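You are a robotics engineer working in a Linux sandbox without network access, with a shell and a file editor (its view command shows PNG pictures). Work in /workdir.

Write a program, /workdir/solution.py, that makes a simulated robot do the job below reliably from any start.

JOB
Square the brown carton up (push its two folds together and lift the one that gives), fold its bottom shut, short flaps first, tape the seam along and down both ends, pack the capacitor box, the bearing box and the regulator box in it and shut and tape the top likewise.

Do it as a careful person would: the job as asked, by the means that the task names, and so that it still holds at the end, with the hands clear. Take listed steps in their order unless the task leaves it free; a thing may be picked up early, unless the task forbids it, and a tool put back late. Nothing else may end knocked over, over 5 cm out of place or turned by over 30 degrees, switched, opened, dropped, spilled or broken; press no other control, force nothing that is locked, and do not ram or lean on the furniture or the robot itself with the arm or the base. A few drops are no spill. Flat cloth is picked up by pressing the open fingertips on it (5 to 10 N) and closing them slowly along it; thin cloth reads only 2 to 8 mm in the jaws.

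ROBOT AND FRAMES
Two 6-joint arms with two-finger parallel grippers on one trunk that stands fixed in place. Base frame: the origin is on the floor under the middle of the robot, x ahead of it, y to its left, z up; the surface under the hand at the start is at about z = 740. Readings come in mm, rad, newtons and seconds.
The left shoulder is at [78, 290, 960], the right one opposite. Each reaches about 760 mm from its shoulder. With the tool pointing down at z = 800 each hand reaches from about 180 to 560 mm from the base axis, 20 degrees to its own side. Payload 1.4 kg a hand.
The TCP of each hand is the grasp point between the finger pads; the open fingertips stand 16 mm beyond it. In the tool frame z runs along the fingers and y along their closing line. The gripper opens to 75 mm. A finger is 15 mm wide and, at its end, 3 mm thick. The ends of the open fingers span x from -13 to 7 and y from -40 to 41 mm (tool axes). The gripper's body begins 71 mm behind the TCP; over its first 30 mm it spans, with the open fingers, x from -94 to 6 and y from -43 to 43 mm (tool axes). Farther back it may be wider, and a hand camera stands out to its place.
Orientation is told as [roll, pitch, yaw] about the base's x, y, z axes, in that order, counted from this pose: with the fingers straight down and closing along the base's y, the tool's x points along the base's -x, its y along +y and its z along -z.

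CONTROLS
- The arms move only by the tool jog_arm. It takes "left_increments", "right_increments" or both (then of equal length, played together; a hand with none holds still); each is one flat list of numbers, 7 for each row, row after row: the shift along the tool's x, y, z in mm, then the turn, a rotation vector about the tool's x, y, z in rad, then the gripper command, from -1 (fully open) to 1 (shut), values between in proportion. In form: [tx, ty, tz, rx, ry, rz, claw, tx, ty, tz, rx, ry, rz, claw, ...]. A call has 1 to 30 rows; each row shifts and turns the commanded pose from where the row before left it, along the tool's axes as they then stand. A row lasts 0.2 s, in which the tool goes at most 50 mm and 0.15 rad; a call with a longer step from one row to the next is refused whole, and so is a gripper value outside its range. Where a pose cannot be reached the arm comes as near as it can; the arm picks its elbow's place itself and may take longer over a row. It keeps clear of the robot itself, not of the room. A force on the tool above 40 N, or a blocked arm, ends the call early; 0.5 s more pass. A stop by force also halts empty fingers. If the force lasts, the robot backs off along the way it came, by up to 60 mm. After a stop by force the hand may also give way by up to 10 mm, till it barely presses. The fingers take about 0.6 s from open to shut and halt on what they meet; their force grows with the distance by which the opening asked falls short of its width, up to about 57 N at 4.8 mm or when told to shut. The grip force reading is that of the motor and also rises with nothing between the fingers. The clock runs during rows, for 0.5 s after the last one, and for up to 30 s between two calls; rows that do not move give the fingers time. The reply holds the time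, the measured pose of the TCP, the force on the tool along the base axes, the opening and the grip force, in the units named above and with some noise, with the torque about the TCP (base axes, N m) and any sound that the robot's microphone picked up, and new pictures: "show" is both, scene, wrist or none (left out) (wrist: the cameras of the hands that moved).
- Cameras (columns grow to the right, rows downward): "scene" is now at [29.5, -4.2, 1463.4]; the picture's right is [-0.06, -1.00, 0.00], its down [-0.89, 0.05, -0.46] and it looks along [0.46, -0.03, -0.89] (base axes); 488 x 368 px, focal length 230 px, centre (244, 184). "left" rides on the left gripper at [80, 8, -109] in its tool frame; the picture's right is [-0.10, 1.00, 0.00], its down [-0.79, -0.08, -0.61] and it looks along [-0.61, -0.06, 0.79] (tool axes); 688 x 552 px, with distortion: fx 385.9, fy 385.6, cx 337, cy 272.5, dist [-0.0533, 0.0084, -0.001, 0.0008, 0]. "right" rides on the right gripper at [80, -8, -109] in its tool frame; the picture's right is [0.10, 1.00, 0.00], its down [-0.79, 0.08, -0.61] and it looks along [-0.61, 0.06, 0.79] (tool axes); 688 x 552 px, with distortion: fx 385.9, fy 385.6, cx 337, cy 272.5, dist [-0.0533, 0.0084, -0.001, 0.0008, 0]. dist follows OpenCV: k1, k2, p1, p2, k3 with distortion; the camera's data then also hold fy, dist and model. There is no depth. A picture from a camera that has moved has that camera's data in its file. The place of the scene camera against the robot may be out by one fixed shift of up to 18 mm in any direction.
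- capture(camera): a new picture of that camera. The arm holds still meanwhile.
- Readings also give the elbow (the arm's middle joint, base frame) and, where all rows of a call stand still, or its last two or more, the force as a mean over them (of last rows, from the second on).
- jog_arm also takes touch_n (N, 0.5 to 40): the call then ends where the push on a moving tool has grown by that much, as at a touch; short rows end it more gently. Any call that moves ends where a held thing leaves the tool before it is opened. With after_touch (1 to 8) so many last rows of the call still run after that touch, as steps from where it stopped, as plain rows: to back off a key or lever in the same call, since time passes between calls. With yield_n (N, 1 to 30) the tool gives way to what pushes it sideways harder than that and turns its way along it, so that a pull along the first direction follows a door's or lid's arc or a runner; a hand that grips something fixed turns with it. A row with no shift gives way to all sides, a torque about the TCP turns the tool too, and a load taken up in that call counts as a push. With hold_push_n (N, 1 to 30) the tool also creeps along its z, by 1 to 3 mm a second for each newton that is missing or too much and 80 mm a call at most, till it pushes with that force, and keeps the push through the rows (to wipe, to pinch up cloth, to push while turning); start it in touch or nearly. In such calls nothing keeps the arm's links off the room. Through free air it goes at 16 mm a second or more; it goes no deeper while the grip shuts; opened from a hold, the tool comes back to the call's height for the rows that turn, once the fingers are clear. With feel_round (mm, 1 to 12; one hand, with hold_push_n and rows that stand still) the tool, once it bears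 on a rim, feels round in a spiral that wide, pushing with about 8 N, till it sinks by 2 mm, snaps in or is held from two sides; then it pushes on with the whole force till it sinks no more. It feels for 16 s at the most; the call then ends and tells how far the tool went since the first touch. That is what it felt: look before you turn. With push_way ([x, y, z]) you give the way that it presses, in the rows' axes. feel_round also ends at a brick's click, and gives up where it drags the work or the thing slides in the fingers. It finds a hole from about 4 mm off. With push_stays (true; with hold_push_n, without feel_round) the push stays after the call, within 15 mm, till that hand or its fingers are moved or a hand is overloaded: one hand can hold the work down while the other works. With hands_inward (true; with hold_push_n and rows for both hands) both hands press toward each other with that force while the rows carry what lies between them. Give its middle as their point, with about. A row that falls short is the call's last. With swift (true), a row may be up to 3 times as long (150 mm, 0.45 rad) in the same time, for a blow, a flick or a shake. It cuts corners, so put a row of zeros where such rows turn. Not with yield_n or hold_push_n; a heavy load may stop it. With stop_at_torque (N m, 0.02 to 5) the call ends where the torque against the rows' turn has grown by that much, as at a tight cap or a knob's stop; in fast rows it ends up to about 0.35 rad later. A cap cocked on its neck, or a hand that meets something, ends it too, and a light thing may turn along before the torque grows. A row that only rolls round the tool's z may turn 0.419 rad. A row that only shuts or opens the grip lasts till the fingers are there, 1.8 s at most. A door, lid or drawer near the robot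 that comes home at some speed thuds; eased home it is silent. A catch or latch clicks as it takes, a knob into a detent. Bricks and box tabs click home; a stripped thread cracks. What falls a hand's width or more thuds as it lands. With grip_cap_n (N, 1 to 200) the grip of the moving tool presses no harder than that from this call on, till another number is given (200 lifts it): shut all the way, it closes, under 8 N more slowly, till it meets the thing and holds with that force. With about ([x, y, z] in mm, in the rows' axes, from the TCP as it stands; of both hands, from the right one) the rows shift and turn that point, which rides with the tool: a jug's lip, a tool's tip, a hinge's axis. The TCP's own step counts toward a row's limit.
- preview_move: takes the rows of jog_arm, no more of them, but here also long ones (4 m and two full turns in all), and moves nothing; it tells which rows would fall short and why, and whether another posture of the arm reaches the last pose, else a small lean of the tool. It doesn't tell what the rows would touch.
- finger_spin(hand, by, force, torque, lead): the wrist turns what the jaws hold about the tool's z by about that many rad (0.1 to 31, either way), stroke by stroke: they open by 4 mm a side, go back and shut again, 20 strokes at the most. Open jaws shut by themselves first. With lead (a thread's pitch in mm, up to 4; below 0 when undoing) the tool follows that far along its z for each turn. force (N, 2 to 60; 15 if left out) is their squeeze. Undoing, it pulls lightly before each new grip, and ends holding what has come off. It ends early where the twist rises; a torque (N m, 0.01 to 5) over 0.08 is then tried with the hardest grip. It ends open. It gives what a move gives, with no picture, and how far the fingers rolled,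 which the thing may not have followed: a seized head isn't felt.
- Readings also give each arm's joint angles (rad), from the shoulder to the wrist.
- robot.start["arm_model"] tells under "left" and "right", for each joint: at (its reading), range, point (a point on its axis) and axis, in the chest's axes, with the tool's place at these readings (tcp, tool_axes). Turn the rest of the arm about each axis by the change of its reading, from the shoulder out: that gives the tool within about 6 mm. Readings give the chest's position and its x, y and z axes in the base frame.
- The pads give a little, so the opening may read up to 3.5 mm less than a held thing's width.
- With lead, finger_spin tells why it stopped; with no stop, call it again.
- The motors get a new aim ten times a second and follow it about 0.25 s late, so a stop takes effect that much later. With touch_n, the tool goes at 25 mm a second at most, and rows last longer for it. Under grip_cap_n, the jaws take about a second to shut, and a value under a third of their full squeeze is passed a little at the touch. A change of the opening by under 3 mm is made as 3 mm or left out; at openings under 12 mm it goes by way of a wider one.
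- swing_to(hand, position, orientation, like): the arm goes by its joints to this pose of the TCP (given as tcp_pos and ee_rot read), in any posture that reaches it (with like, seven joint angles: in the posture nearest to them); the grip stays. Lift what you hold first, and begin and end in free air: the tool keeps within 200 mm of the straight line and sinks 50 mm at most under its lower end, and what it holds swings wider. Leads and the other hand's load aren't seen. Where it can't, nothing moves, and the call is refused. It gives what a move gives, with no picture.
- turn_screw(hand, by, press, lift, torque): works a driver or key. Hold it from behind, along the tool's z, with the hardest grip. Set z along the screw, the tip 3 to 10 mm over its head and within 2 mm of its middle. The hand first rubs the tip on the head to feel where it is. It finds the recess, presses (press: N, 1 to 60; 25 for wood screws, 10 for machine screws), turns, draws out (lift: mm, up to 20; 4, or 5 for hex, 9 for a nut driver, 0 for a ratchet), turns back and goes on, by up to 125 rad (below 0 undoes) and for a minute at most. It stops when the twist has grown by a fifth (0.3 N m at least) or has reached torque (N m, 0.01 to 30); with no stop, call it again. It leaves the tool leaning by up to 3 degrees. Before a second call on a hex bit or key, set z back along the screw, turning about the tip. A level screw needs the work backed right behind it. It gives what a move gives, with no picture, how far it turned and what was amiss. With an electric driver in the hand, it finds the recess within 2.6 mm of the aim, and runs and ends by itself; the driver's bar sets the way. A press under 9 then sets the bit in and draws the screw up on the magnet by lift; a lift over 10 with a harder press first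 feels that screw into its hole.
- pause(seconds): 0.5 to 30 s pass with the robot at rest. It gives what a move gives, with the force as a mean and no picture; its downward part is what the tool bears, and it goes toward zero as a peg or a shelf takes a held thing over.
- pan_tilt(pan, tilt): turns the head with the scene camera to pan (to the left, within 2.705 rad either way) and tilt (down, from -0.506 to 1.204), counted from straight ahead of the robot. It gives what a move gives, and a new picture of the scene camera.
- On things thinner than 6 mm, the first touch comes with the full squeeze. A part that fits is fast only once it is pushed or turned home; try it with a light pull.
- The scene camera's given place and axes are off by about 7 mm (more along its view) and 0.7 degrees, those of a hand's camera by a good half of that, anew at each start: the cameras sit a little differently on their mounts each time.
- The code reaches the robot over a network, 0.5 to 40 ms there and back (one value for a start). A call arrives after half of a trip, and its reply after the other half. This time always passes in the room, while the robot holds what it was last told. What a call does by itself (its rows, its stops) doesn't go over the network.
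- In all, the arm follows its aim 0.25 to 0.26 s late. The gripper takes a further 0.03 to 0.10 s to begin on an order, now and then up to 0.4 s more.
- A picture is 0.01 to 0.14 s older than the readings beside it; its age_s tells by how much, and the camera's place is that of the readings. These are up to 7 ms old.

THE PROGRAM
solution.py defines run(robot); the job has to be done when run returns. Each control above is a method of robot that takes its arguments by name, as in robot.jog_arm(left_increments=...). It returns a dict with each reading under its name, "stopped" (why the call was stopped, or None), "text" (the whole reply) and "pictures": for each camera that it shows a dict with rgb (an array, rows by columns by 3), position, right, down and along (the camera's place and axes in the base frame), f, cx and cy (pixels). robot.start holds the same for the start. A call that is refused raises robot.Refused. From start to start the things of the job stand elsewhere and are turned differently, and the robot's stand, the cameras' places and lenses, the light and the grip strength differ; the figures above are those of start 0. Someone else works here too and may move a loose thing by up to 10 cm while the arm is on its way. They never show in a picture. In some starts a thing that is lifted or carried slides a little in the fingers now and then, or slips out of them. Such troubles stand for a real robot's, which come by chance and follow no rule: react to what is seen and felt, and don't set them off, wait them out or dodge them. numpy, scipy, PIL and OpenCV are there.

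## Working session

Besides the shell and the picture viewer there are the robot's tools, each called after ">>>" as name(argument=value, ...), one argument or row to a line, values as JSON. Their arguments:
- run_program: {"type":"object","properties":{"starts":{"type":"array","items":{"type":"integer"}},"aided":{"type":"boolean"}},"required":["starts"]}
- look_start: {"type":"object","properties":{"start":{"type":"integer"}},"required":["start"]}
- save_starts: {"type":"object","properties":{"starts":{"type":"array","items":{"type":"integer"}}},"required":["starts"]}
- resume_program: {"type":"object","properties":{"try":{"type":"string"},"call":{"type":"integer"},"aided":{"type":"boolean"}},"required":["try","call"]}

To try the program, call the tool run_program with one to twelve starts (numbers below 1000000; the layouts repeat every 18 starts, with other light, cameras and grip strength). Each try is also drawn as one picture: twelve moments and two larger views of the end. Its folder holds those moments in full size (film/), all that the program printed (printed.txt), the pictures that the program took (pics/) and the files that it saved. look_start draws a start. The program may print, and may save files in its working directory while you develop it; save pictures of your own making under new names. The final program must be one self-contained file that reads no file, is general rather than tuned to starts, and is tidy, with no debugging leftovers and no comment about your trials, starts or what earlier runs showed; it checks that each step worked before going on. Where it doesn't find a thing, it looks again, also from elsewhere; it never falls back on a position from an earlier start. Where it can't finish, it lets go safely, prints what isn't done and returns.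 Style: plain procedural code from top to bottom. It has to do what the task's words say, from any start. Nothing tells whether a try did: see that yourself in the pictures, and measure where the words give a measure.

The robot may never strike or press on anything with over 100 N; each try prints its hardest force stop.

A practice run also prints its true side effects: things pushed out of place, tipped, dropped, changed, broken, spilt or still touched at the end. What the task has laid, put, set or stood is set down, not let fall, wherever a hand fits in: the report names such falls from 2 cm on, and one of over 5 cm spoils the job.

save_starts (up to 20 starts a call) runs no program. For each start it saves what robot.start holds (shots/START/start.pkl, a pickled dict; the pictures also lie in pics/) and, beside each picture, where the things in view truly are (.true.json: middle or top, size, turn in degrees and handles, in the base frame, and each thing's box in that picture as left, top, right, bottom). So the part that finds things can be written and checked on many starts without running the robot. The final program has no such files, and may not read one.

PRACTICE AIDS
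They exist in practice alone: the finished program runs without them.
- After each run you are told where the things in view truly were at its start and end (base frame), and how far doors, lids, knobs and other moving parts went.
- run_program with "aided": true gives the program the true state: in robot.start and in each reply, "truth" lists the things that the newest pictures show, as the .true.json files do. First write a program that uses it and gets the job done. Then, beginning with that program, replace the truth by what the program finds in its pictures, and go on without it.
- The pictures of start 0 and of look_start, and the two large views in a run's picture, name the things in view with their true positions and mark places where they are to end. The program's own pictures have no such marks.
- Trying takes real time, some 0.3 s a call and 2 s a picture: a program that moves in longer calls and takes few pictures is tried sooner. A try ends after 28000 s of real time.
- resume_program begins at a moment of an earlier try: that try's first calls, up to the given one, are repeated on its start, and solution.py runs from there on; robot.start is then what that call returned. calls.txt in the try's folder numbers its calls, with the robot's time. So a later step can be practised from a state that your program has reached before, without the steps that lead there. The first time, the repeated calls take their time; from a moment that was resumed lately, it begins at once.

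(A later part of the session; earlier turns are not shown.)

```bash
cd /workdir/src; cat b_look.py
```

```text
# ---------------------------------------------------------------- pictures

def view_of(camera, picture):
    """A picture without distortion or colour cast, its camera's corrected pose, and what the arms hide in it."""
    zoom = 2 if camera == "scene" else 1
    K = vec((picture["f"], 0, picture["cx"]), (0, picture.get("fy", picture["f"]), picture["cy"]), Z)
    rgb = cv2.undistort(picture["rgb"], K, vec(*picture.get("dist", [0] * 5)))
    rgb = cv2.GaussianBlur(cv2.resize(rgb.astype(np.float32), None, fx=zoom, fy=zoom), (0, 0), 0.8)
    shift, twist = state["mounts"].get(camera, np.zeros((2, 3)))
    R = np.column_stack([picture["right"], picture["down"], picture["along"]])
    view = {"place": picture["position"] + R @ shift, "axes": R @ turn(twist), "f": zoom * K[0, 0],
            "centre": zoom * (K[:2, 2] + 0.5) - 0.5, "hidden": np.zeros(rgb.shape[:2], np.uint8), "evidence": {}}
    for hand in SIDE:
        spheres = arm_spheres(hand, solve_arm(hand, pose_of(hand))[0], gap_of(hand))
        depths = (spheres[:, :3] - view["place"]) @ view["axes"][:, 2]
        for spot, radius, depth in zip(project(view, spheres[:, :3]), spheres[:, 3] + 4 * zoom, depths):
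            if depth > radius + 45:
                cv2.circle(view["hidden"], spot.astype(int), int(view["f"] * radius / depth), 1, -1)
    cv2.fillConvexPoly(view["hidden"], project(view, SHOULDER_PLATE).astype(np.int32), int(camera == "scene"))
    if camera not in state["white"]:
        seen = sample(view, rgb, state["bare table"])[sample(view, view["hidden"], state["bare table"]) == 0]
        require(len(seen) > 8, f"the {camera} camera does not see the table")
        for _ in range(2):
            seen = seen[np.argsort(np.ptp(seen / np.median(seen, axis=0), axis=1))[:len(seen) * 2 // 3]]
        state["white"][camera] = np.median(seen, axis=0)
    view["rgb"] = rgb / state["white"][camera]
    view["hsv"] = cv2.cvtColor(view["rgb"], cv2.COLOR_RGB2HSV)
    return view


def look(camera, swing=0.0):
    if camera == "scene" and swing != state["head"]:
        ask("pan_tilt", pan=swing - 0.15, tilt=1.0)
        state["head"] = swing
    return view_of(camera, ask("capture", camera=camera)["pictures"][camera])


def project(view, points):
    local = (points - view["place"]) @ view["axes"]
    return view["centre"] + view["f"] * local[..., :2] / np.maximum(local[..., 2:], 20)


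def point_at(view, pixel, height):
    ray = view["axes"] @ (*(pixel - view["centre"]) / view["f"], 1)
    return view["place"] + ray * (height - view["place"][2]) / min(ray[2], -0.01)


def sample(view, image, points):
    columns, rows = project(view, points).round().astype(int).T
    inside = (columns >= 0) & (rows >= 0) & (columns < image.shape[1]) & (rows < image.shape[0])
    return image[rows[inside], columns[inside]]


def likeness(view, colour):
    """How well each pixel matches a colour, from 0 to 1."""
    hue, saturation, value = cv2.split(view["hsv"])
    middle, spread, least = COLOURS[colour]
    return (np.clip((spread - abs(wrapped(hue - middle, 360))) / 6 + 0.5, 0, 1)
            * np.clip((saturation - least) / 0.14 + 0.5, 0, 1) * (value > 0.12))


def evidence(view, colour):
    """For each pixel: 1 for the colour, -1 for background, and near 0 for what may be in front of it."""
    if colour not in view["evidence"]:
        match = likeness(view, colour)
        _, saturation, value = cv2.split(view["hsv"])
        against = np.where(view["hidden"] | (value < 0.2), 0.05, np.where(saturation > 0.33, 0.5, 1))
        view["evidence"][colour] = (match - (1 - match) * against).astype(np.float32)
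    return view["evidence"][colour]


def agreement(view, shape):
    """Draws a shape, a list of convex parts as (colour, corners) from back to front: evidence for it, and its area."""
    outlines = [project(view, corners) for _, corners in shape]
    spots, size = np.vstack(outlines), view["hidden"].shape[::-1]
    low, high = (np.clip(limit, 0, size).astype(int) for limit in (spots.min(0), spots.max(0) + 2))
    if (high <= low).any():
        return 0.0, 1
    canvas = np.zeros((high - low)[::-1], np.uint8)
    colours = [None] + list({colour for colour, _ in shape if colour})
    for (colour, _), outline in zip(shape, outlines):
        cv2.fillConvexPoly(canvas, cv2.convexHull((16 * (outline - low)).astype(np.int32)), colours.index(colour), shift=4)
    window = np.s_[low[1]:high[1], low[0]:high[0]]
    return (sum(float(np.sum(evidence(view, colour)[window], where=canvas == i)) for i, colour in enumerate(colours) if colour),
            1 + cv2.countNonZero(canvas))


def fit(view, shape_of, guess, steps, stiffness=0.0):
    """Adjusts the numbers of a shape until it covers its colours: numbers, evidence, and evidence per pixel."""
    area = agreement(view, shape_of(vec(*guess)))[1]

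    def cost(change):
        return np.sum(stiffness * change ** 2) - agreement(view, shape_of(guess + change * steps))[0] / area

    change = np.zeros(len(steps))
    for size in (1, -0.5, 0.25):
        simplex = change + size * np.eye(len(steps) + 1, len(steps), -1)
        change = minimize(cost, change, method="Nelder-Mead",
                          options={"initial_simplex": simplex, "xatol": 0.04, "fatol": 1, "maxfev": 60 * len(steps)}).x
    numbers = guess + change * steps
    total, area = agreement(view, shape_of(numbers))
    return numbers, total, total / area


def best_fit(view, candidates, steps, stiffness=0.0, keep=3):
    """Fits the most promising of several (label, shape function, guess): label, numbers and evidence per pixel."""
    ranked = sorted(candidates, key=lambda candidate: -agreement(view, candidate[1](vec(*candidate[2])))[0])
    fits = [(label, *fit(view, shape_of, guess, steps, stiffness)) for label, shape_of, guess in ranked[:keep]]
    label, numbers, _, share = max(fits, key=lambda result: result[2], default=(None, None, 0, 0))
    return label, numbers, share


def displacement(view, shape, pivot):
    """The small shift and turn about a pivot that bring a shape onto its picture, and the evidence per pixel."""
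    def moved(numbers):
        return [(colour, pivot + numbers[:3] + (corners - pivot) @ turn(numbers[3:]).T) for colour, corners in shape]

    numbers, _, share = fit(view, moved, np.zeros(6), (7, 7, 7, 0.1, 0.1, 0.1), 0.006)
    return numbers[:3], turn(numbers[3:]), share


def inside_table(place):
    """How far a place is from the table's edge; below 0 it is off the table."""
    return cv2.pointPolygonTest(state["table"], (float(place[0]), float(place[1])), True)


def patches(view, colour, height, least):
    """Places over the table where at least so many square mm of a colour show, largest first."""
    mask = cv2.morphologyEx((likeness(view, colour) > 0.5).astype(np.uint8), cv2.MORPH_CLOSE, np.ones((5, 5)))
    _, _, stats, middles = cv2.connectedComponentsWithStats(mask)
    places = []
    for i in 1 + np.argsort(-stats[1:, cv2.CC_STAT_AREA]):
        place = point_at(view, middles[i], height)
        area = stats[i, cv2.CC_STAT_AREA] * ((place - view["place"]) @ view["axes"][:, 2] / view["f"]) ** 2
        if area > least and inside_table(place) > (-120 if colour == "red" else 0):
            places.append(place)
    return places[:3]


# ---------------------------------------------------------------- shapes of the things

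def prism(outline, low, high):
    return vec(*[(x, y, z) for x, y in outline for z in (low, high)])


def disc(x, y, radius):
    return [(x + radius * np.cos(angle), y + radius * np.sin(angle)) for angle in np.arange(20) * np.pi / 10]


def box_shape(name, size, numbers):
    x, y, yaw, floor = numbers
    corners = prism(itertools.product((-size[0] / 2, size[0] / 2), (-size[1] / 2, size[1] / 2)), 0, size[2])
    return [(name, corners @ turn(yaw * Z).T + (x, y, floor))]


def fingertip_shape(pose, numbers):
    outlines = {"unchanged": ((-16, 6), (16, 6), (18, -42), (-52, -42)), "changed": ((-9, -4), (6, -4), (8, -42), (-39, -42))}
    return [(colour, pose[0] + (outline + numbers) @ pose[1][:, ::2].T) for colour, outline in outlines.items()]


def carton_shape(carton, numbers):
    x, y, yaw, skew = numbers
    along, across, _ = turn(yaw * Z).T
    lying = carton["stance"] == "lying"
    up, side = (-across, Z) if lying else (Z, across)
    slant, normal = np.cos(skew) * along + np.sin(skew) * side, np.sin(skew) * along - np.cos(skew) * side
    length, width = (LENGTH / 2 + BOARD * np.sin(skew)) * along, (WIDTH / 2 + BOARD * np.sin(skew)) * slant
    depth = (HEIGHT + (BOARD / 2 if carton["floor"] else FLAP)) * up
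    rim = vec(x, y, TABLE) + (width + HEIGHT / 2 * up + 2 * BOARD * np.cos(skew) ** 2 * Z if lying else depth)
    shape = [("card", rim - depth + vec(length + width, length - width, width - length, -length - width))] * carton["floor"]
    for name, hinge, half, inward in (("near", rim - width, length, side), ("far", rim + width, length, -side),
                                      ("left", rim - length, width, normal), ("right", rim + length, width, -normal)):
        for reach in (-depth, FLAP * blend(up, inward, carton["flaps"][name])):
            shape.append(("card", hinge + vec(half, -half, reach + half, reach - half)))
    return shape


# Colour, corners, and a point that ranks the part from back to front.
GUN_PARTS = (("red", prism(itertools.product((-154, -29), (-28, -6)), -10, 20), (-93, -17, 0)),
             ("tape", prism(disc(33, 7.5, 55), -20, 26), (33, 7.5, 0)),
             ("red", prism(disc(33, 7.5, 37), 26, 29), (0, 0, 2000)),
             ("red", prism(disc(33, 7.5, 37), -21, -20), (0, 0, -2000)),
             (None, prism([(-45, 20), (-45, -30), (140, -62), (152, -48), (132, -24), (45, 20)], -29, -27), (0, 0, -3000)))


def gun_shape(view, place, G):
    sight = G.T @ (place - view["place"])
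    return [(colour, place + corners @ G.T) for colour, corners, _ in sorted(GUN_PARTS, key=lambda part: -sight @ part[2])]


def resting_gun(lie, numbers):
    """Place and axes of the gun when it touches the table."""
    x, y, yaw = numbers
    return vec(x, y, TABLE - min((corners @ lie[2]).min() for _, corners, _ in GUN_PARTS)), turn(yaw * Z) @ lie


def resting_gun_shape(view, lie, numbers):
    return gun_shape(view, *resting_gun(lie, numbers))


# ---------------------------------------------------------------- finding the things

def find_table(view):
    grid = vec(*itertools.product(range(170, 720, 10), range(-900, 600, 10), [TABLE]))
    columns, rows = project(view, grid).astype(np.float32).T.reshape(2, 55, -1)
    _, saturation, value = cv2.split(view["hsv"])
    grey = (saturation < 0.13) & (abs(value - 0.95) < 0.3) & (view["hidden"] == 0)
    bare = cv2.morphologyEx(cv2.remap(grey.astype(np.uint8), columns, rows, cv2.INTER_NEAREST), cv2.MORPH_OPEN, np.ones((3, 3)))
    _, labels, stats, _ = cv2.connectedComponentsWithStats(bare)
    state["bare table"] = grid[((stats[labels, cv2.CC_STAT_AREA] > 400) & (labels > 0)).ravel()]
    require(len(state["bare table"]), "the table is not to be seen")
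    state["table"] = cv2.convexHull(state["bare table"][:, :2].astype(np.float32))


def calibrate_head_camera(before):
    """Shows the shut fingers to the head camera and corrects its pose till it sees them where they are read."""
    tips, pixels = [], []
    for stations in (((470, 190, -50), (470, -400, 30)), ((400, 20, -75), (400, -110, 70))):
        paths = {}
        for hand, (x, y, azimuth) in zip(SIDE, stations):
            tip, pointing = vec(x, y, TABLE + 130), blend(blend(X, Y, azimuth), -Z, 10)
            paths[hand] = route(hand, (tip, axes(pointing, SIDE[hand] * np.cross(tip - before["place"], pointing))))
        move(paths, opening=0)
        view = look("scene")
        change = np.clip(10 * abs(np.log((view["rgb"] + 0.05) / (before["rgb"] + 0.05))).max(2) - 3, -1, 1)
        view["evidence"].update(changed=change, unchanged=-change)
        for pose in map(pose_of, SIDE):
            guesses = itertools.product(range(-32, 33, 8), repeat=2)
            _, shift, share = best_fit(view, [(None, partial(fingertip_shape, pose), guess) for guess in guesses], (4, 4))
            if share > 0.6:
                tips.append(pose[0])
                pixels.append(project(view, pose[0] + pose[1][:, ::2] @ shift))
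    require(len(tips) > 1, "the head camera does not see the fingers")
    spread = vec([9], [0.008])

    def misfit(numbers):
        shift, twist = spread * numbers.reshape(2, 3)
        view = dict(before, place=before["place"] + before["axes"] @ shift, axes=before["axes"] @ turn(twist))
        return np.r_[(project(view, vec(*tips)) - pixels).ravel() / 2.5, numbers]

    state["mounts"]["scene"] = spread * least_squares(misfit, np.zeros(6), loss="soft_l1").x.reshape(2, 3)


def more_and_more_views(hand):
    """From the head, then with the free hands aside and the head turned, then from a hand held over the table."""
    yield look("scene")
    step_aside(*set(SIDE) - state["holding"])
    for swing in (0, 0.4, -0.4):
        yield look("scene", swing)
    for azimuth in (0, -30, -55, 40):
        move({hand: route(hand, raised(hand, SIDE[hand] * azimuth, 420))}, opening=75)
        yield look(hand)
    step_aside(hand)


def search(thing, find, hand="left"):
    for view in more_and_more_views(hand):
        found = find(view)
        if found:
            return found
    raise RuntimeError(f"the {thing} is not to be seen")


def box_in(view, name, floor=TABLE):
    """Place, direction and size of a box. One that has fallen may lie on any of its sides."""
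    a, b, c = BOXES[name]
    sizes = [(a, b, c)] + [(a, c, b), (b, c, a)] * (name in state["handled"])
    candidates = [(size, partial(box_shape, name, size), (*place[:2], yaw, floor))
                  for place in patches(view, name, floor + c / 2, 500) for size in sizes for yaw in rad(np.arange(0, 180, 20))]
    size, numbers, share = best_fit(view, candidates, (6, 6, 0.2, 4), (0, 0, 0, 0.004), keep=1 + 2 * len(sizes))
    return (vec(*numbers[:2], floor), numbers[2], size) if share > 0.45 else None


def carton_in(view, *stances):
    """The carton's place, direction and skew, in whichever of the stances fits best."""
    carton, candidates = state["carton"], []
    for stance in stances or [carton["stance"]]:
        shape_of = partial(carton_shape, dict(carton, stance=stance))
        middles = {(yaw, skew): np.vstack([corners for _, corners in shape_of((0, 0, yaw, skew))]).mean(0)
                   for yaw in carton["yaw"] + rad(np.arange(-45, 46, 15)) for skew in (carton["skew"], rad(65))}
        if "at" in carton:
            candidates.append((stance, shape_of, (*carton["at"][:2], carton["yaw"], carton["skew"])))
        for place in patches(view, "card", middles[carton["yaw"], carton["skew"]][2], 12000):
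            candidates += [(stance, shape_of, (*(place - middle)[:2], *angles)) for angles, middle in middles.items()]
    stance, numbers, share = best_fit(view, candidates, (12, 12, 0.08, 0.1), (0, 0, 0, 0.001))
    return dict(stance=stance, at=vec(*numbers[:2], TABLE), yaw=numbers[2], skew=numbers[3]) if share > 0.3 else None


def gun_in(view):
    """Place and axes of the gun, on whichever side it rests."""
    candidates = [(lie, partial(resting_gun_shape, view, lie), (*(place - turn(yaw * Z) @ lie @ GUN_HANDLE)[:2], yaw))
                  for place in patches(view, "red", TABLE + 35, 900) for lie in GUN_LIES for yaw in rad(np.arange(-180, 180, 10))]
    lie, numbers, share = best_fit(view, candidates, (8, 8, 0.1), keep=6)
    return resting_gun(lie, numbers) if share > 0.4 else None


def look_at_carton(*stances):
    state["carton"].update(search("carton", lambda view: carton_in(view, *stances)))


def confirm_carton():
    """With the hands close by, makes sure that the carton is still where it was seen."""
    seen = carton_in(look("scene"))
    require(seen and np.linalg.norm(seen["at"] - state["carton"]["at"]) < 16, "the carton was moved")


def locate_boxes():
    view = look("scene")
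    state["boxes"] = {name: box_in(view, name) or search(name, partial(box_in, name=name))
                      for name in BOXES if name not in state["packed"]}


def locate_gun():
    state["gun"] = search("tape gun", gun_in, "right")


def gun_offset():
    """How far from its expected place the camera of the hand over it sees the gun."""
    seen = gun_in(look("right"))
    require(seen, "the tape gun was moved")
    offset = (seen[0] - state["gun"][0] + (seen[1] - state["gun"][1]) @ GUN_HANDLE * 0.6) * (1, 1, 0)
    require(np.linalg.norm(offset) < 30 and np.linalg.norm(seen[1] - state["gun"][1]) < 0.5, "the tape gun was moved")
    return offset


def survey():
    step_aside("left", "right")
    calibrate_head_camera(look("scene"))
    step_aside("left", "right")
    find_table(look("scene"))
    look_at_carton()
    locate_gun()
    state["gun home"] = state["gun"][0], heading(state["gun"][1])
```

```bash
cd /workdir/src; sed -n 1,420p c_job.py
```

```text
# ---------------------------------------------------------------- the small boxes

def clearance(spheres, place, yaw, size):
    local = (spheres[:, :3] - place - size[2] / 2 * Z) @ turn(yaw * Z)
    return (np.linalg.norm(np.maximum(np.abs(local) - np.divide(size, 2), 0), axis=1) - spheres[:, 3]).min()


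def carton_walls():
    """Place, direction and size of each wall of the standing carton, as high as its flaps rise."""
    carton, (along, across) = state["carton"], carton_axes()
    height = rim_height() - TABLE + FLAP * np.cos(rad(min(carton["flaps"].values())))
    return [(carton["at"] + side * offset / 2, carton["yaw"], (*size, height)) for side in (1, -1)
            for offset, size in ((LENGTH * along, (BOARD, WIDTH)), (WIDTH * across, (LENGTH, BOARD)))
            if carton["stance"] != "lying"]


def box_grasp(name):
    """The most upright grasp that is within reach and clear of the other things: pose and span, or None."""
    place, yaw, size = state["boxes"][name]
    obstacles = carton_walls() + [box for other, box in state["boxes"].items() if other != name]
    choices = []
    for quarter, tilt, twist in itertools.product(range(4), range(-40, 31, 10), (0, -12, 12)):
        span = size[1 - quarter % 2]
        along = turn((yaw + quarter * np.pi / 2 + rad(twist)) * Z) @ X
        R = axes(blend(-Z, along, -tilt), along)
        pose = place + max(12, size[2] - 18) * Z - (5 + tilt / 5) * along, R
        if span < 55 and reachable("left", pose):
            spheres = hand_spheres("left", pose, span + 25)
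            room = min([clearance(spheres, *obstacle) for obstacle in obstacles] + [12])
            cost = abs(tilt) + 2 * abs(twist) - 5 * room + abs(solve_arm("left", pose)[0][5])
            choices.append((cost, pose, span))
    return min(choices, key=lambda choice: choice[0])[1:] if choices else None


def above(hand, pose, height):
    return leaned_into_reach(hand, shifted(pose, height * Z))


def draw_nearer(name):
    """Drags a box that no grasp reaches toward the shoulder, with the fingertips on its top."""
    top = state["boxes"][name][0] + state["boxes"][name][2] * Z
    out = unit((top - (60, 300, 0)) * (1, 1, 0))
    pose = leaned_into_reach("left", (top + 5 * out, axes(-Z, -out)))
    press = -3 * Z
    move({"left": route("left", above("left", pose, 50))}, opening=15)
    move({"left": [loaded("left", pose, press), loaded("left", shifted(pose, -90 * out), press),
                   shifted(pose, 60 * Z - 90 * out)]}, step=15)
    step_aside("left")
    locate_boxes()


def take_box(name):
    """Picks a box up with the left hand and notes the grasp in the box's own frame."""
    for _ in range(3):
        if not box_grasp(name):
            draw_nearer(name)
    grasp, expected = box_grasp(name), state["boxes"][name][0]
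    require(grasp, f"the {name} cannot be reached")
    move({"left": route("left", above("left", grasp[0], 100), above("left", grasp[0], 55))}, opening=75)
    seen = box_in(look("left"), name, expected[2])
    require(seen and np.linalg.norm(seen[0] - expected) < 30, f"the {name} was moved")
    state["boxes"][name] = seen
    pose, span = box_grasp(name) or grasp
    move({"left": route("left", above("left", pose, 45)) + [pose]}, step=25, opening=span + 25)
    settle("left", pose, 4)
    take_hold("left", name, span, BOX_GRIP)
    note("held", name)
    place, yaw, size = state["boxes"].pop(name)
    state["handled"].add(name)
    state["box in hand"] = name, size, turn(-yaw * Z) @ (pose_of("left")[0] - place), turn(-yaw * Z) @ pose[1]
    move({"left": [above("left", pose_of("left"), 80)]})


def release_box(spare):
    grip("left", min(75, gap_of("left") + spare), grip_cap_n=200)
    state["handled"].discard(state.pop("box in hand")[0])


def stock_place():
    """A free place on the table to the left of the work."""
    def merit(place):
        room = min([np.linalg.norm(place - box[0]) for box in state["boxes"].values()] + [105])
        return room + 3 * min(inside_table(place), 45)

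    return max((vec(x, y, TABLE) for x in range(280, 510, 10) for y in np.arange(STOCK_EDGE + 20, 420, 10)), key=merit)


def stock_box():
    """Sets the box in the hand down where it is out of the way and can be taken from straight above."""
    name, size, tip, R = state["box in hand"]
    place, now = stock_place(), solve_arm("left", state["aim"]["left"])[0]
    choices = []
    for yaw in rad(np.arange(0, 360, 15)):
        pose = place + turn(yaw * Z) @ tip - 2 * Z, turn(yaw * Z) @ R
        q, margin = solve_arm("left", pose)
        choices.append((10 * (margin < 0.12) + 3 * abs(np.sin(yaw)) + 0.3 * abs(q - now).max(), yaw, pose))
    _, yaw, pose = min(choices, key=lambda choice: choice[0])
    move({"left": route("left", above("left", pose, 70)) + [shifted(pose, 25 * Z), shifted(pose, 10 * Z), pose]})
    release_box(22)
    move({"left": [above("left", pose, 80)]})
    state["boxes"][name] = place, yaw, size


def boxes_in_the_way():
    locate_boxes()
    return [name for name, (place, _, _) in sorted(state["boxes"].items(), key=lambda item: -item[1][0][1])
            if place[1] < STOCK_EDGE or np.hypot(place[0] - 60, place[1] - 300) > 470]


def clear_work_place():
    for name in boxes_in_the_way():
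        take_box(name)
        stock_box()
    step_aside("left")
    require(not boxes_in_the_way(), "a box is still in the way")


# ---------------------------------------------------------------- opening the carton

def carton_axes():
    """Level directions: along the carton to the right, and across it away from the robot."""
    along = turn(state["carton"]["yaw"] * Z) @ X
    return along, np.cross(Z, along)


def poker(hand, point, along, lean):
    """Shut fingers that lean along the carton with their tip at the point."""
    return leaned_into_reach(hand, (point, axes(blend(-Z, along, lean), np.cross(along, Z))))


def at_folds(middle, along, spare, height, force=0.0, press=0.0):
    left, right = (middle + reach * along + height * Z for reach in (-LENGTH / 2 - spare, LENGTH / 2 + WIDTH + spare))
    return {"left": loaded("left", poker("left", left, along, 10), force * along - press * Z),
            "right": loaded("right", poker("right", right, along, 0), -force * along - press / 2 * Z)}


def together(*stations):
    return {hand: [station[hand] for station in stations] for hand in stations[0]}


def slide_flat():
    """Takes the flat carton between two fingertips at its folds and slides it in front of the robot."""
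    middle, (along, _) = state["carton"]["at"], carton_axes()
    goal = vec(432, -50, TABLE)
    move({hand: route(hand, pose) for hand, pose in at_folds(middle, along, 16, 70).items()}, opening=0)
    move(together(at_folds(middle, along, 16, 22)))
    confirm_carton()
    move(together(at_folds(middle, along, 16, -2, 0, 4)), step=7)
    move(together(*(at_folds(middle + t * (goal - middle), unit(along * (1 - t) - Y * t), 0, -2, 7, 4)
                    for t in (0, 0, 0.2, 0.4, 0.6, 0.8, 1))), step=15)
    lag = goal[0] - (pose_of("left")[0] + pose_of("right")[0])[0] / 2
    move(together(at_folds(goal + lag * X, -Y, 0, -2, 7, 4)), step=15)
    state["carton"].update(at=goal, yaw=-np.pi / 2)


def square_up():
    """Pushes the two folds together and lifts the right one over, past square, so that the creases keep."""
    look_at_carton()
    if state["carton"]["skew"] > rad(40):
        return
    slide_flat()
    along, stop, start = -Y, pose_of("left")[0], pose_of("right")[0]

    def station(force, angle, lean, other=-15, spare=0):
        fold = start + WIDTH * (blend(along, Z, angle) - along) + (spare + state["opening"]["right"] / 2) * along
        return {"left": loaded("left", poker("left", stop, along, lean), force * along - 5 * Z),
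                "right": loaded("right", poker("right", fold, along, other), force * unit(stop - fold) - 4 * (angle < 2) * Z)}

    def span_after(*stations):
        move(together(*(station(*numbers) for numbers in stations)), step=10, spin=0.07)
        note("span", np.linalg.norm(pose_of("left")[0] - pose_of("right")[0]) - gap_of("right") / 2)
        return np.linalg.norm(pose_of("left")[0] - pose_of("right")[0]) - gap_of("right") / 2

    # Leaning, with its outer fingertip on the table, the right hand has the inner one at the very crease.
    for opening in (13, 9, 16, 12, 6):
        move(together(station(0, 1, 10, -10, 3), station(0, 3, 10, -25, 14)), step=20)
        grip("right", opening)
        require(span_after((0, 1, 10, -25, 12), (6, 1, 10, -25)) > LENGTH + WIDTH - 25, "the folds were missed")
        flat = span_after((7, 22, 10, -25))
        span_after((24, 22, 10, -25))
        if span_after((8, 22, 12, -25), (8, 32, 18, -20)) < flat - 7:
            break
        span_after((6, 1, 10, -25))
    else:
        require(False, "the folds did not give")
    span_after((6, 38, 30), (4, 45, 40), (3, 60, 50), (2, 75, 62), (3, 90, 62), (3, 105, 62), (3, 120, 62), (3, 132, 62))
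    last = station(0, 68, 45, -10, 12)
    away = {"left": poker("left", stop - 40 * along + 70 * Z, along, 30),
            "right": poker("right", last["right"][0] + 50 * along + 40 * Z, along, 0)}
    move(together(station(0, 110, 62), station(0, 90, 62), station(0, 75, 55), last, away), step=20, spin=0.1)
    step_aside("left", "right")

    look_at_carton()
    require(state["carton"]["skew"] > rad(40), "the carton did not open")


def stand_up(stance, goal, yaw):
    """Pinches the upper near flap of the lying carton and stands the carton on its far side."""
    look_at_carton("lying", stance)
    carton, (along, across) = state["carton"], carton_axes()
    if carton["stance"] == stance:
        return
    wall = WIDTH * blend(along, Z, np.degrees(carton["skew"]))
    start = carton["at"] + wall + 5 * Z - 89 * across
    R = axes(blend(across, -Z, 8), along)
    move({"right": route("right", (start - 30 * across + 130 * Z, R))
          + [(start - 52 * across + height * Z, R) for height in (60, 10)]}, opening=75)
    confirm_carton()
    move({"right": [(start, R)]}, step=20)
    take_hold("right", "flap", BOARD)
    edge = carton["at"] + (HEIGHT / 2 + (FLAP if stance == "inverted" else BOARD / 2)) * across
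    foot = goal - turn(-np.pi / 2 * along) @ wall / 2 - BOARD * across

    def tipped(angle, lag=0):
        way = min(angle / 70, 1)
        pivot = edge + way * (foot - edge) + (12 * np.sin(np.pi * way) + 6 * np.sin(2 * rad(angle))) * Z
        swing = turn(way * (yaw - carton["yaw"]) * Z)
        tip = pivot + turn(-rad(angle) * along) @ (start - edge)
        return goal + swing @ (tip - goal), swing @ turn(-rad(angle - lag) * along) @ R

    move({"right": [tipped(angle) for angle in (14, 28, 42, 56, 70)]}, step=25, spin=0.1)
    move({"right": [tipped(80, 4), tipped(90, 14)]}, step=12)
    note("tipped")
    grip("right", 60)
    move({"right": [shifted(tipped(90, 35), 55 * Z)]})
    step_aside("right")
    look_at_carton("lying", stance)
    require(carton["stance"] == stance, "the carton does not stand")


def slide_carton(site):
    """Takes the standing carton between two fingertips on its end walls and slides it to a site."""
    look_at_carton()
    carton = state["carton"]

    def station(way, force, spare=0, rise=0):
        along = turn((carton["yaw"] + way * (site["yaw"] - carton["yaw"])) * Z) @ X
        middle = carton["at"] + way * (site["at"] - carton["at"]) + (rim_height() - TABLE - 35 + rise) * Z
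        return {hand: loaded(hand, poker(hand, middle - side * (LENGTH / 2 + BOARD + spare) * along, along, side * 32),
                             side * force * along) for hand, side in SIDE.items()}

    move({hand: route(hand, station(0, 0, 45, 70)[hand], pose) for hand, pose in station(0, 0, 25).items()}, opening=0)
    confirm_carton()
    move(together(station(0, 0), station(0, 7)), step=10)
    move(together(*(station(way, 7) for way in (0.25, 0.5, 0.75, 1)), station(1, 0), station(1, 0, 25)), step=20, spin=0.1)
    move({hand: route(hand, pose, aside(hand)) for hand, pose in station(1, 0, 45, 70).items()})
    look_at_carton()
    require(carton_near(site, 25), "the carton did not come along")


def carton_near(site, limit):
    carton = state["carton"]
    return np.linalg.norm(carton["at"] - site["at"]) < limit and abs(carton["yaw"] - site["yaw"]) < limit / 150


# ---------------------------------------------------------------- flaps

def rim_height():
    """Height of the long flaps' hinges on the side that is up."""
    return TABLE + HEIGHT + (FLAP if state["carton"]["stance"] == "inverted" else BOARD / 2)


def long_hinge(side):
    """Middle of the hinge of the far (side 1) or the near (side -1) long flap."""
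    carton, (along, across) = state["carton"], carton_axes()
    wall = WIDTH * blend(along, across, np.degrees(carton["skew"]))
    return carton["at"] + side * (wall + BOARD * across) / 2 + (rim_height() - TABLE) * Z


def fold_short_flap(holder, pusher, deepest):
    """One hand holds the near long flap; the other pushes the short flap on its side well past shut."""
    def hold(hinge, toward):
        return hinge - HOLD_BACK * toward + 48 * Z, axes(toward - Z, -toward)

    look_at_carton()
    toward = SIDE[holder] * carton_axes()[0]
    pinch = hold(long_hinge(-1), toward)
    move({holder: route(holder, shifted(pinch, 70 * Z - 30 * toward)) + [shifted(pinch, 55 * Z)]}, opening=45)
    confirm_carton()
    move({holder: [pinch]}, step=28)
    take_hold(holder, "long flap", BOARD)
    out = -SIDE[holder] * Y
    rim = WORK_PLACE + (rim_height() - TABLE) * Z
    pinch = hold(rim - (WIDTH + BOARD) / 2 * X, out)

    def push(angle, hinge):
        outward = blend(out, Z, max(angle, 0))
        tip = hinge + PUSH_RADIUS * (np.cos(rad(max(angle, 0))) * Z - np.sin(rad(angle)) * out) + 4 * outward
        return tip - np.interp(angle, (25, 60, 120), (37, 22, 8)) * X, axes(blend(-Z, -out, np.interp(angle, (10, 100, 165), (45, 33, 3))), out)

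    hinge = rim + (LENGTH + BOARD) / 2 * out - BOARD * Z
    move({holder: [pinch, loaded(holder, pinch, -4 * Z)]}, step=20)
    move({pusher: route(pusher, shifted(push(-60, hinge), 40 * out + 10 * Z))}, opening=45)
    move({pusher: [push(-10, hinge)]}, step=12)
    angle, force, radial = -5.0, 1.5, 0.0
    for _ in range(22):
        goal = min(angle + 14, deepest + 3)
        press = force * blend(out, Z, max(angle, 0))
        state["opening"][pusher] = np.interp(goal, (40, 80), (45, 15))
        move({pusher: [loaded(pusher, push(goal, hinge), radial * blend(Z, -out, angle) - press)],
              holder: [loaded(holder, pinch, 0.8 * press * (1, 1, 0) - 4 * Z)]}, step=12)
        hinge[:2] = (pose_of(holder)[0] + (HOLD_BACK + (LENGTH + BOARD) / 2) * out + WIDTH / 2 * X)[:2]
        arm = pose_of(pusher)[0] - 4 * blend(out, Z, max(angle, 0)) - hinge
        reached = np.degrees(np.arctan2(-arm @ out, arm[2]))
        note("F %.1f %.1f angle %.0f r %.0f" % (force, radial, reached, np.hypot(arm @ out, arm[2])))
        force = np.clip(force + 0.1 * (goal + 3 - reached), 0, 10)
        radial = np.clip(0.7 * radial + 0.15 * (PUSH_RADIUS - np.hypot(arm @ out, arm[2])), -3, 3)
        angle, gain = reached, reached - angle
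        if angle > deepest - 3 or (angle > 150 and gain < 3):
            break
    back = [push(a, hinge) for a in np.linspace(angle, 75, 4)]
    move({pusher: back + [shifted(push(60, hinge), 30 * Z + 60 * out)], holder: [loaded(holder, pinch, -2 * Z)]}, step=25)
    grip(holder, 45)
    move({holder: [shifted(pinch, 65 * Z)]})
    step_aside("left", "right")
    state["carton"].update(at=WORK_PLACE, yaw=-np.pi / 2, skew=np.pi / 2)
    require(angle > deepest - 45, f"the {pusher} short flap did not fold")
    state["carton"]["flaps"][pusher] = 88.0


def crease_long_flap(name):
    """Pinches the left end of a long flap, slides the carton to the taping place and rolls the flap over its hinge."""
    look_at_carton()
    carton, side = state["carton"], 1 if name == "far" else -1

    def pinch(angle, depth=19, radius=61):
        along, across = carton_axes()
        up = blend(Z, -side * across, angle)
        return long_hinge(side) + (depth - LENGTH / 2) * along + radius * up, axes(along - 0.35 * up, -up)

    move({"left": route("left", pinch(0, -40, 100)) + [pinch(0, -30, 60)]}, opening=45)
    confirm_carton()
    move({"left": [pinch(0)]}, step=20)
    take_hold("left", "long flap", BOARD)
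    carton.update(FAR_CREASE_SITE if side > 0 else TAPE_SITE)
    move({"left": [pinch(0)]}, step=20, spin=0.08)
    along, across = carton_axes()
    move({"left": [loaded("left", pinch(angle), -7 * Z, long_hinge(side) - 30 * along, side * min(angle / 40, 0.35) * along)
                   for angle in (0, 0, 10, 20, 35, 50, 65, 82)]}, step=10, spin=0.1)
    ask("pause", seconds=6)
    note("rolled", np.degrees(turn_between(pinch(82)[1], pose_of("left")[1])))
    require(np.linalg.norm(turn_between(pinch(82)[1], pose_of("left")[1])) < rad(25), f"the {name} long flap did not fold")
    move({"left": [pinch(65), pinch(43)]}, step=12)
    grip("left", 30)
    move({"left": [pinch(43, -40)]})
    carton["flaps"][name] = 43.0


# ---------------------------------------------------------------- the tape gun

def gun_grasp(place, yaw):
    return place + turn(yaw * Z) @ GUN_GRASP[0], turn(yaw * Z) @ GUN_GRASP[1]


def gun_near(place, yaw):
    return np.linalg.norm((state["gun"][0] - place)[:2]) < 22 and abs(wrapped(heading(state["gun"][1]) - yaw)) < rad(10)


def lead_gun(path):
    """Takes the resting gun by its handle at the first pose, leads it through the others and lets go."""
    move({"right": route("right", above("right", path[0], 130)) + [above("right", path[0], 75)]}, opening=70)
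    offset = gun_offset()
    path = [shifted(pose, 0.5 * offset) for pose in path]
    move({"right": [shifted(path[0], 40 * Z), path[0]]}, step=20)
    take_hold("right", "tape gun's handle", 27)
    move({"right": [loaded("right", pose, 3 * Z) for pose in path] + path[-1:]}, step=20, spin=0.1)
    grip("right", 70)
    move({"right": [leaned_into_reach("right", shifted(path[-1], height * Z - 40 * path[-1][1][:, 2])) for height in (10, 80)]})
    step_aside("right")


def shift_gun(goal, goal_yaw):
    """Slides the gun to a place, and turns it as far toward a direction as the wrist allows."""
    place, G = state["gun"]
    choices = []
    for way, share in itertools.product((1, -1), np.linspace(0, 1, 9)):
        path = []
        for t in np.linspace(0, 1, 6):
            swing = turn(t * share * wrapped(goal_yaw - heading(G)) * Z)
            tip = place + t * (goal - place) * (1, 1, 0) + swing @ G @ GUN_HANDLE - 10 * Z
            out = (tip - (60, -300, 0)) * (1, 1, 0)
            pointing = blend(-Z, unit(out), np.interp(np.linalg.norm(out), (420, 600), (0, 45)))
            path.append((tip, axes(pointing, way * swing @ G @ X * (1, 1, 0))))
        choices.append((all(reachable("right", pose, 0.06) for pose in path), share, path))
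    lead_gun(max(choices, key=lambda choice: choice[:2])[2])


def roll_gun_over():
    """Rolls the gun about its handle, away from the carton, till it settles on its next side."""
    place, G = state["gun"]
    handle, axis, path = place + G @ GUN_HANDLE, unit(G @ X * (1, 1, 0)), []
    for angle in rad(np.linspace(0, 72, 7)):
        origin, rolled = resting_gun(turn(angle * axis) @ G, (0, 0, 0))
        R = turn(angle * axis) @ axes(-Z, -axis)
        path.append((vec(*handle[:2], (origin + rolled @ GUN_HANDLE)[2]) + 10 * R[:, 2], R))
    lead_gun(path)


def bring_gun(site):
    """Gets the gun to lie right side up at a site."""
    for _ in range(9):
        locate_gun()
        goal = site if state["gun"][1][2, 2] > 0.9 else GUN_ROLLING_SITE
        if not gun_near(*goal):
            shift_gun(*goal)
        elif goal is site:
            return
        else:
            roll_gun_over()
    raise RuntimeError("the tape gun does not come to its place")


def carrying_gun(pose, force=0 * Z):
    """The aim that holds the gun at the hand's pose and presses its roller with a force."""
    G = pose[1] @ state["gun in hand"][1].T
    origin = pose[0] - G @ state["gun in hand"][0]
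    moment = np.cross(G @ (ROLLER - GUN_BALANCE), force) / 1000
    return loaded("right", pose, GUN_WEIGHT * Z + force, origin + G @ GUN_BALANCE, moment)
```

```bash
cd /workdir/src; sed -n 420,900p c_job.py
```

```text
    return loaded("right", pose, GUN_WEIGHT * Z + force, origin + G @ GUN_BALANCE, moment)


def gun_aim(roller, along, lean, force=0 * Z):
    """The aim for the gun upright on its roller, with its handle leaning against the carton's direction."""
    down = blend(-Z, along, lean)
    G = axes(np.cross(down, blend(along, Z, lean)), down)
    tip, R = state["gun in hand"]
    return carrying_gun((roller + G @ (tip - ROLLER), G @ R), force)


def gun_waiting(height=45):
    return gun_aim(vec(450, -485, TABLE + height), turn(rad(-70) * Z) @ X, 0)


def gun_spheres(pose):
    spheres = np.array([(33 + 30 * np.cos(angle), 7.5 + 30 * np.sin(angle), 0, 30) for angle in np.arange(8) * np.pi / 4]
                       + [(x, y, z, 13) for x, y in ((141, -50), (125, -24)) for z in (-17, 17)])
    return np.c_[pose[0] + (spheres[:, :3] - GUN_GRASP[0]) @ GUN_GRASP[1] @ pose[1].T, spheres[:, 3]]


def gun_rising(pose):
    """Aims that turn the gun from lying to upright, no higher than it takes to clear table and carton."""
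    carton, aims = state["carton"], []
    bulk = LENGTH + 10, WIDTH + 10, rim_height() - TABLE + FLAP * np.cos(rad(min(carton["flaps"].values())))
    start, end = (solve_arm("right", aim)[0] for aim in (carrying_gun(shifted(pose, 50 * Z)), gun_waiting()))
    for q in np.linspace(start, end, 11)[1:-1]:
        aim = arm_chain("right", q)[-1]
        for lift in range(0, 260, 10):
            spheres = gun_spheres(shifted(aim, (lift - 40) * Z))
            if (spheres[:, 2] - spheres[:, 3]).min() > TABLE + 25 and clearance(spheres, carton["at"], carton["yaw"], bulk) > 30:
                break
        aims.append(shifted(aim, lift * Z))
    return [carrying_gun(shifted(pose, 50 * Z))] + aims + [gun_waiting()]


def take_gun():
    if "right" in state["holding"]:
        return
    bring_gun(GUN_REST)
    pose = gun_grasp(state["gun"][0], heading(state["gun"][1]))
    move({"right": route("right", shifted(pose, 100 * Z)) + [shifted(pose, 70 * Z)]}, opening=60)
    pose = shifted(pose, 0.7 * gun_offset())
    move({"right": [shifted(pose, 55 * Z), pose]}, step=20)
    settle("right", pose)
    take_hold("right", "tape gun's handle", 23)
    state["gun in hand"] = GUN_GRASP
    note("gun held")
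    move({"right": [carrying_gun(shifted(pose, 10 * Z))] + gun_rising(pose)}, step=30)


def rest_gun():
    if "right" in state["holding"]:
        pose = gun_grasp(*GUN_REST)
        state["gun in hand"] = GUN_GRASP
        move({"right": gun_rising(pose)[::-1]}, step=30)
        move({"right": [carrying_gun(shifted(pose, 20 * Z)), pose]}, step=12)
        grip("right", 60)
        del state["gun in hand"]
        move({"right": [shifted(pose, 100 * Z)]})
        step_aside("right")
    bring_gun(GUN_REST)


def return_gun():
    bring_gun(state["gun home"])


# ---------------------------------------------------------------- taping

def seam_top():
    return state["carton"]["at"] + (rim_height() + BOARD / 2 - TABLE) * Z


def roller_at():
    """Where the readings put the roller: along the seam, across it and above it."""
    (tip, R), (grasp, Q) = pose_of("right"), state["gun in hand"]
    return turn(-state["carton"]["yaw"] * Z) @ (tip + R @ Q.T @ (ROLLER - grasp) - seam_top())


def roll(*stations):
    """Runs the roller through stations: place along the seam, height over it, lean, and the push both ways."""
    along, across = carton_axes()
    middle = seam_top() + state["steering"] * across
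    heard = move({"right": [gun_aim(middle + place * along + height * Z, along, lean, push * along - press * Z)
                            for place, height, lean, push, press in stations]}, step=10)
    state["steering"] = np.clip(state["steering"] - 0.7 * roller_at()[1], -15, 15)
    note("roll", np.round(stations[-1]), heard)
    return heard


def press_flaps():
    """Comes down astride both long flaps with the open left hand and holds them shut."""
    carton, (along, across) = state["carton"], carton_axes()
    spot, R = seam_top() - 40 * along, axes(along - Z, -along)
    move({"left": route("left", (spot - 90 * along + 100 * Z, R)) + [(spot + 70 * Z, R)]}, opening=75)
    confirm_carton()
    shape = carton_shape(carton, (*carton["at"][:2], carton["yaw"], carton["skew"]))
    seen = displacement(look("left"), shape, spot + 50 * Z)
    note("press shift", seen[0] @ across, np.degrees(turn_between(np.eye(3), seen[1])), seen[2])
    spot += seen[0] @ across * across
    for height, force, opening in ((66, 0, 75), (46, 0, 75), (38, 2, 60), (24, 5, 50), (0, 13, 50)):
        move({"left": [loaded("left", (spot + height * Z, R), -force * Z)]}, step=12, opening=opening)
    note("pressed", turn(-carton["yaw"] * Z) @ (pose_of("left")[0] - spot))
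    require(abs(pose_of("left")[0][2] - spot[2]) < 20, "the long flaps did not shut")
    carton["flaps"].update(near=90.0, far=90.0)


def sight_gun():
    """Measures in one picture where the carton is and how the gun sits in the fingers."""
    view, (tip, R) = look("scene"), pose_of("right")
    G = R @ state["gun in hand"][1].T
    shift, twist, share = displacement(view, gun_shape(view, tip - G @ GUN_GRASP[0], G), tip)
    require(share > 0.25, "the tape gun is not seen in the hand")
    G = twist @ G
    state["gun in hand"] = GUN_GRASP[0] - G.T @ shift, G.T @ R
    state["carton"].update(carton_in(view) or {})
    note("sighted", share)


def start_tape():
    (along, _), top = carton_axes(), seam_top()
    move({"right": [gun_waiting(top[2] - TABLE), gun_aim(top + 160 * along + 5 * Z, along, -8)]})
    sight_gun()
    state["steering"] = 0.0
    heard = roll((150, -55, -10, 0, 0), (135, -55, -10, 0, 0), (124, -55, -10, -5, 0))
    require("rip" in heard + roll((124, -30, -10, -5, 0), (124, -5, -5, -5, 0)), "the tape did not take")
    roll((124, 5, -3, -3, 0), (118, 18, -2, -1, 0), (104, 24, -2, -0.5, 0))
    roll((102, 12, -2, 0, 5), (50, 12, 0, -1, 7), (35, 12, 0, -1, 10))


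def hold_far_edge():
    (along, across), top = carton_axes(), seam_top()
    hold = top - 65 * along + 55 * across, axes(blend(blend(along, -across, 47), -Z, 25), -Z) @ turn(rad(-70) * Z)
    now = pose_of("left")
    move({"left": [now, shifted(now, 30 * Z - 20 * along)]})
    move({"left": route("left", shifted(hold, 25 * Z))}, opening=0)
    move({"left": [hold, loaded("left", hold, -13 * Z)]}, step=15)


def finish_tape():
    for station in ((-10, 12, 5, -1, 6), (-50, 12, 12, -0.5, 5), (-62, 14, 32, 0, 4), (-68, 19, 54, 0, 3)):
        roll(station)
    look("scene")
    level = roller_at()[2]
    for place in np.arange(-76, -135, -7):
        roll((place, level, 54, 0, 4))
        if roller_at()[2] < level - 8:
            break
    wall = roller_at()[0] + 5
    roll((wall - 5, level - 16, 60, 0, 0))
    roll((wall, level - 16, 60, 6, 0))
    roll((wall, level - 34, 60, 6, 0))
    roll((wall, level - 60, 60, 6, 0))
    for lean in (44, 36, 28, 20, 12):
        if "snap" in roll((wall, level - 60 - (60 - lean) / 3, lean, 5, 0)):
            break
    roll((wall - 35, -45, 25, 0, 0), (wall - 35, 50, 25, 0, 0))


def withdraw_gun():
    (along, _), top = carton_axes(), seam_top()
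    if roller_at()[1] > -100:
        move({"right": [gun_aim(top + max(roller_at()[0], 0) * along + 60 * Z, along, 10), gun_waiting(top[2] + 60 - TABLE)]})
    move({"right": [gun_waiting()]})


def tape_seam():
    """Holds the long flaps shut and runs the tape up the far end, along the seam and down the near end."""
    look_at_carton()
    if not carton_near(TAPE_SITE, 25):
        step_aside("left")
        rest_gun()
        slide_carton(TAPE_SITE)
    take_gun()
    press_flaps()
    start_tape()
    hold_far_edge()
    finish_tape()
    withdraw_gun()
    now = pose_of("left")
    move({"left": [now, shifted(now, 50 * Z - 30 * carton_axes()[0])]})
    step_aside("left")
    look_at_carton()


# ---------------------------------------------------------------- turning over and packing

def lay_on_side():
    """Takes the carton between its end walls and lays it down with its opening toward the robot."""
    carton = state["carton"]
    look_at_carton()

    def station(angle, force, spare=0.0, lift=0.0):
        C = turn(carton["yaw"] * Z) @ turn(-rad(angle) * X)
        height = (FLAP + HEIGHT / 2) * np.cos(rad(angle)) + (WIDTH / 2 + BOARD) * np.sin(rad(angle)) + lift
        aims = {}
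        for hand, lean, twist in (("left", 24, 0), ("right", 42, np.pi / 2)):
            inward, forward = SIDE[hand] * C @ X, C @ blend(Y, -Z, 21)
            R = axes(blend(inward, forward, lean), forward - inward) @ turn(twist * Z)
            aims[hand] = loaded(hand, (carton["at"] + height * Z - (LENGTH / 2 + BOARD + spare) * inward, R), force * inward)
        return aims

    state["opening"].update(left=56, right=0)
    move({hand: route(hand, above(hand, pose, 90), pose) for hand, pose in station(0, 0, 25).items()})
    confirm_carton()
    move(together(station(0, 0), station(0, 10)), step=10)
    note("squeezed")
    move(together(*(station(angle, 10, lift=22) for angle in (0, 15, 30, 45))), step=20, spin=0.1)
    note("half")
    move(together(*(station(angle, 10, lift=15) for angle in (60, 75, 88))), step=20, spin=0.1)
    note("turned")
    move(together(station(90, 8, lift=-8), station(90, 0, lift=-3), station(90, 0, 30)), step=12)
    move({hand: route(hand, above(hand, pose, 120), aside(hand)) for hand, pose in station(90, 0, 35).items()})
    carton.update(stance="lying", floor=True, flaps=dict.fromkeys(carton["flaps"], 0.0))


def in_carton(aside, height):
    """The left hand upright in the open carton, with its fingers closing across it."""
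    along, across = carton_axes()
    tip = state["carton"]["at"] + 3 * along + aside * across + (2 * BOARD + height) * Z
    return leaned_into_reach("left", (tip, axes(-Z, -along)))


def pack_box(name, side):
    """Sets a box down on the carton's floor: toward the far (side 1) or the near (-1) wall, or in the middle."""
    locate_boxes()
    look_at_carton()
    take_box(name)
    level = state["box in hand"][2][2]
    over = in_carton(0, level + 200)
    move({"left": route("left", above("left", shifted(over, -175 * carton_axes()[0]), 5), over)})
    confirm_carton()
    move({"left": [in_carton(0, level + 130), in_carton(8 * side, level + 90), in_carton(15 * side, level + 45)]}, step=20)
    settle("left", in_carton(15 * side, level + 45))
    move({"left": [shifted(state["aim"]["left"], -47 * Z)]}, step=9)
    note("down", pose_of("left")[0] - in_carton(15 * side, level)[0])
    release_box(9)
    move({"left": [in_carton(15 * side, level + 35), in_carton(-16 * side, 60)]}, step=20)
    if side:
        grip("left", 0)
        move({"left": [in_carton(-16 * side, 12)]}, step=12)
        for opening, place in ((20, -8), (38, 0), (52, 3)):
            move({"left": [in_carton(place * side, 12)]}, step=4, opening=opening)
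        note("spread")
        grip("left", 40)
    move({"left": [in_carton(0, 70), in_carton(0, 130), over]}, step=25)
    look("left")
    step_aside("left")
    state["packed"].append(name)


# ---------------------------------------------------------------- the job

def shutting(side):
    return [(f"fold the left short flap of the {side}", fold_short_flap, "right", "left", 182),
            (f"fold the right short flap of the {side}", fold_short_flap, "left", "right", 182),
            (f"take the tape gun for the {side}", take_gun),
            (f"fold the far long flap of the {side}", crease_long_flap, "far"),
            (f"fold the near long flap of the {side}", crease_long_flap, "near"),
            (f"tape the {side}", tape_seam),
            (f"lay the tape gun down after the {side}", rest_gun),
            (f"slide the carton back after the {side}", slide_carton, TURNING_SITE)]


STEPS = [("find the things", survey),
         ("clear the work place", clear_work_place),
         ("square the carton up", square_up),
         ("stand the carton bottom up", stand_up, "inverted", WORK_PLACE - 110 * Y, -np.pi / 2),
         ("lock the carton square with a short flap", fold_short_flap, "left", "right", 130),
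         *shutting("bottom"),
         ("lay the carton on its side", lay_on_side),
         ("stand the carton upright", stand_up, "upright", WORK_PLACE, PACK_YAW),
         ("pack the capacitor box", pack_box, "capacitor box", 1),
         ("pack the bearing box", pack_box, "bearing box", -1),
         ("pack the regulator box", pack_box, "regulator box", 0),
         *shutting("top"),
         ("put the tape gun back", return_gun)]


def let_go():
    """Takes the load off the arms and draws them clear. A box is set down; the tape gun stays in the hand."""
    for hand, thing in (("right", "gun in hand"), ("left", "box in hand")):
        pose = pose_of(hand)
        if gap_of(hand) < 1 or thing not in state:
            state.pop(thing, None)
            state["holding"].discard(hand)
            move({hand: [pose]})
            grip(hand, min(75, gap_of(hand) + 12), grip_cap_n=200)
            move({hand: [above(hand, shifted(pose, -30 * pose[1][:, 2]), 50)]})
        elif hand == "right":
            move({hand: [carrying_gun(pose), carrying_gun(shifted(pose, 50 * Z))]})
            withdraw_gun()
            continue
        else:
            move({hand: [above(hand, pose, TABLE + 230 - pose[0][2])]})
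            step_aside(hand)
            stock_box()
        step_aside(hand)


def attempt(step, *arguments):
    for left in reversed(range(3)):
        try:
            return step(*arguments)
        except RuntimeError as trouble:
            note("!!", trouble)
            if not left or not any(word in str(trouble) for word in ("slipped", "missed", "moved", "in the way")):
                raise
            let_go()


def begin(robot):
    state.clear()
    state.update(robot=robot, reading={name: value for name, value in robot.start.items() if name != "pictures"})
    state.update(aim={hand: pose_of(hand) for hand in SIDE}, opening={hand: 75.0 for hand in SIDE}, holding=set())
    state.update(head=None, mounts={}, white={}, packed=[], handled=set())
    state["bare table"] = vec(*itertools.product(range(280, 570, 10), range(-620, 330, 10), [TABLE]))
    state["carton"] = dict(stance="lying", yaw=-np.pi / 2, skew=rad(2), floor=False,
                           flaps=dict.fromkeys(("near", "far", "left", "right"), 0.0))
```

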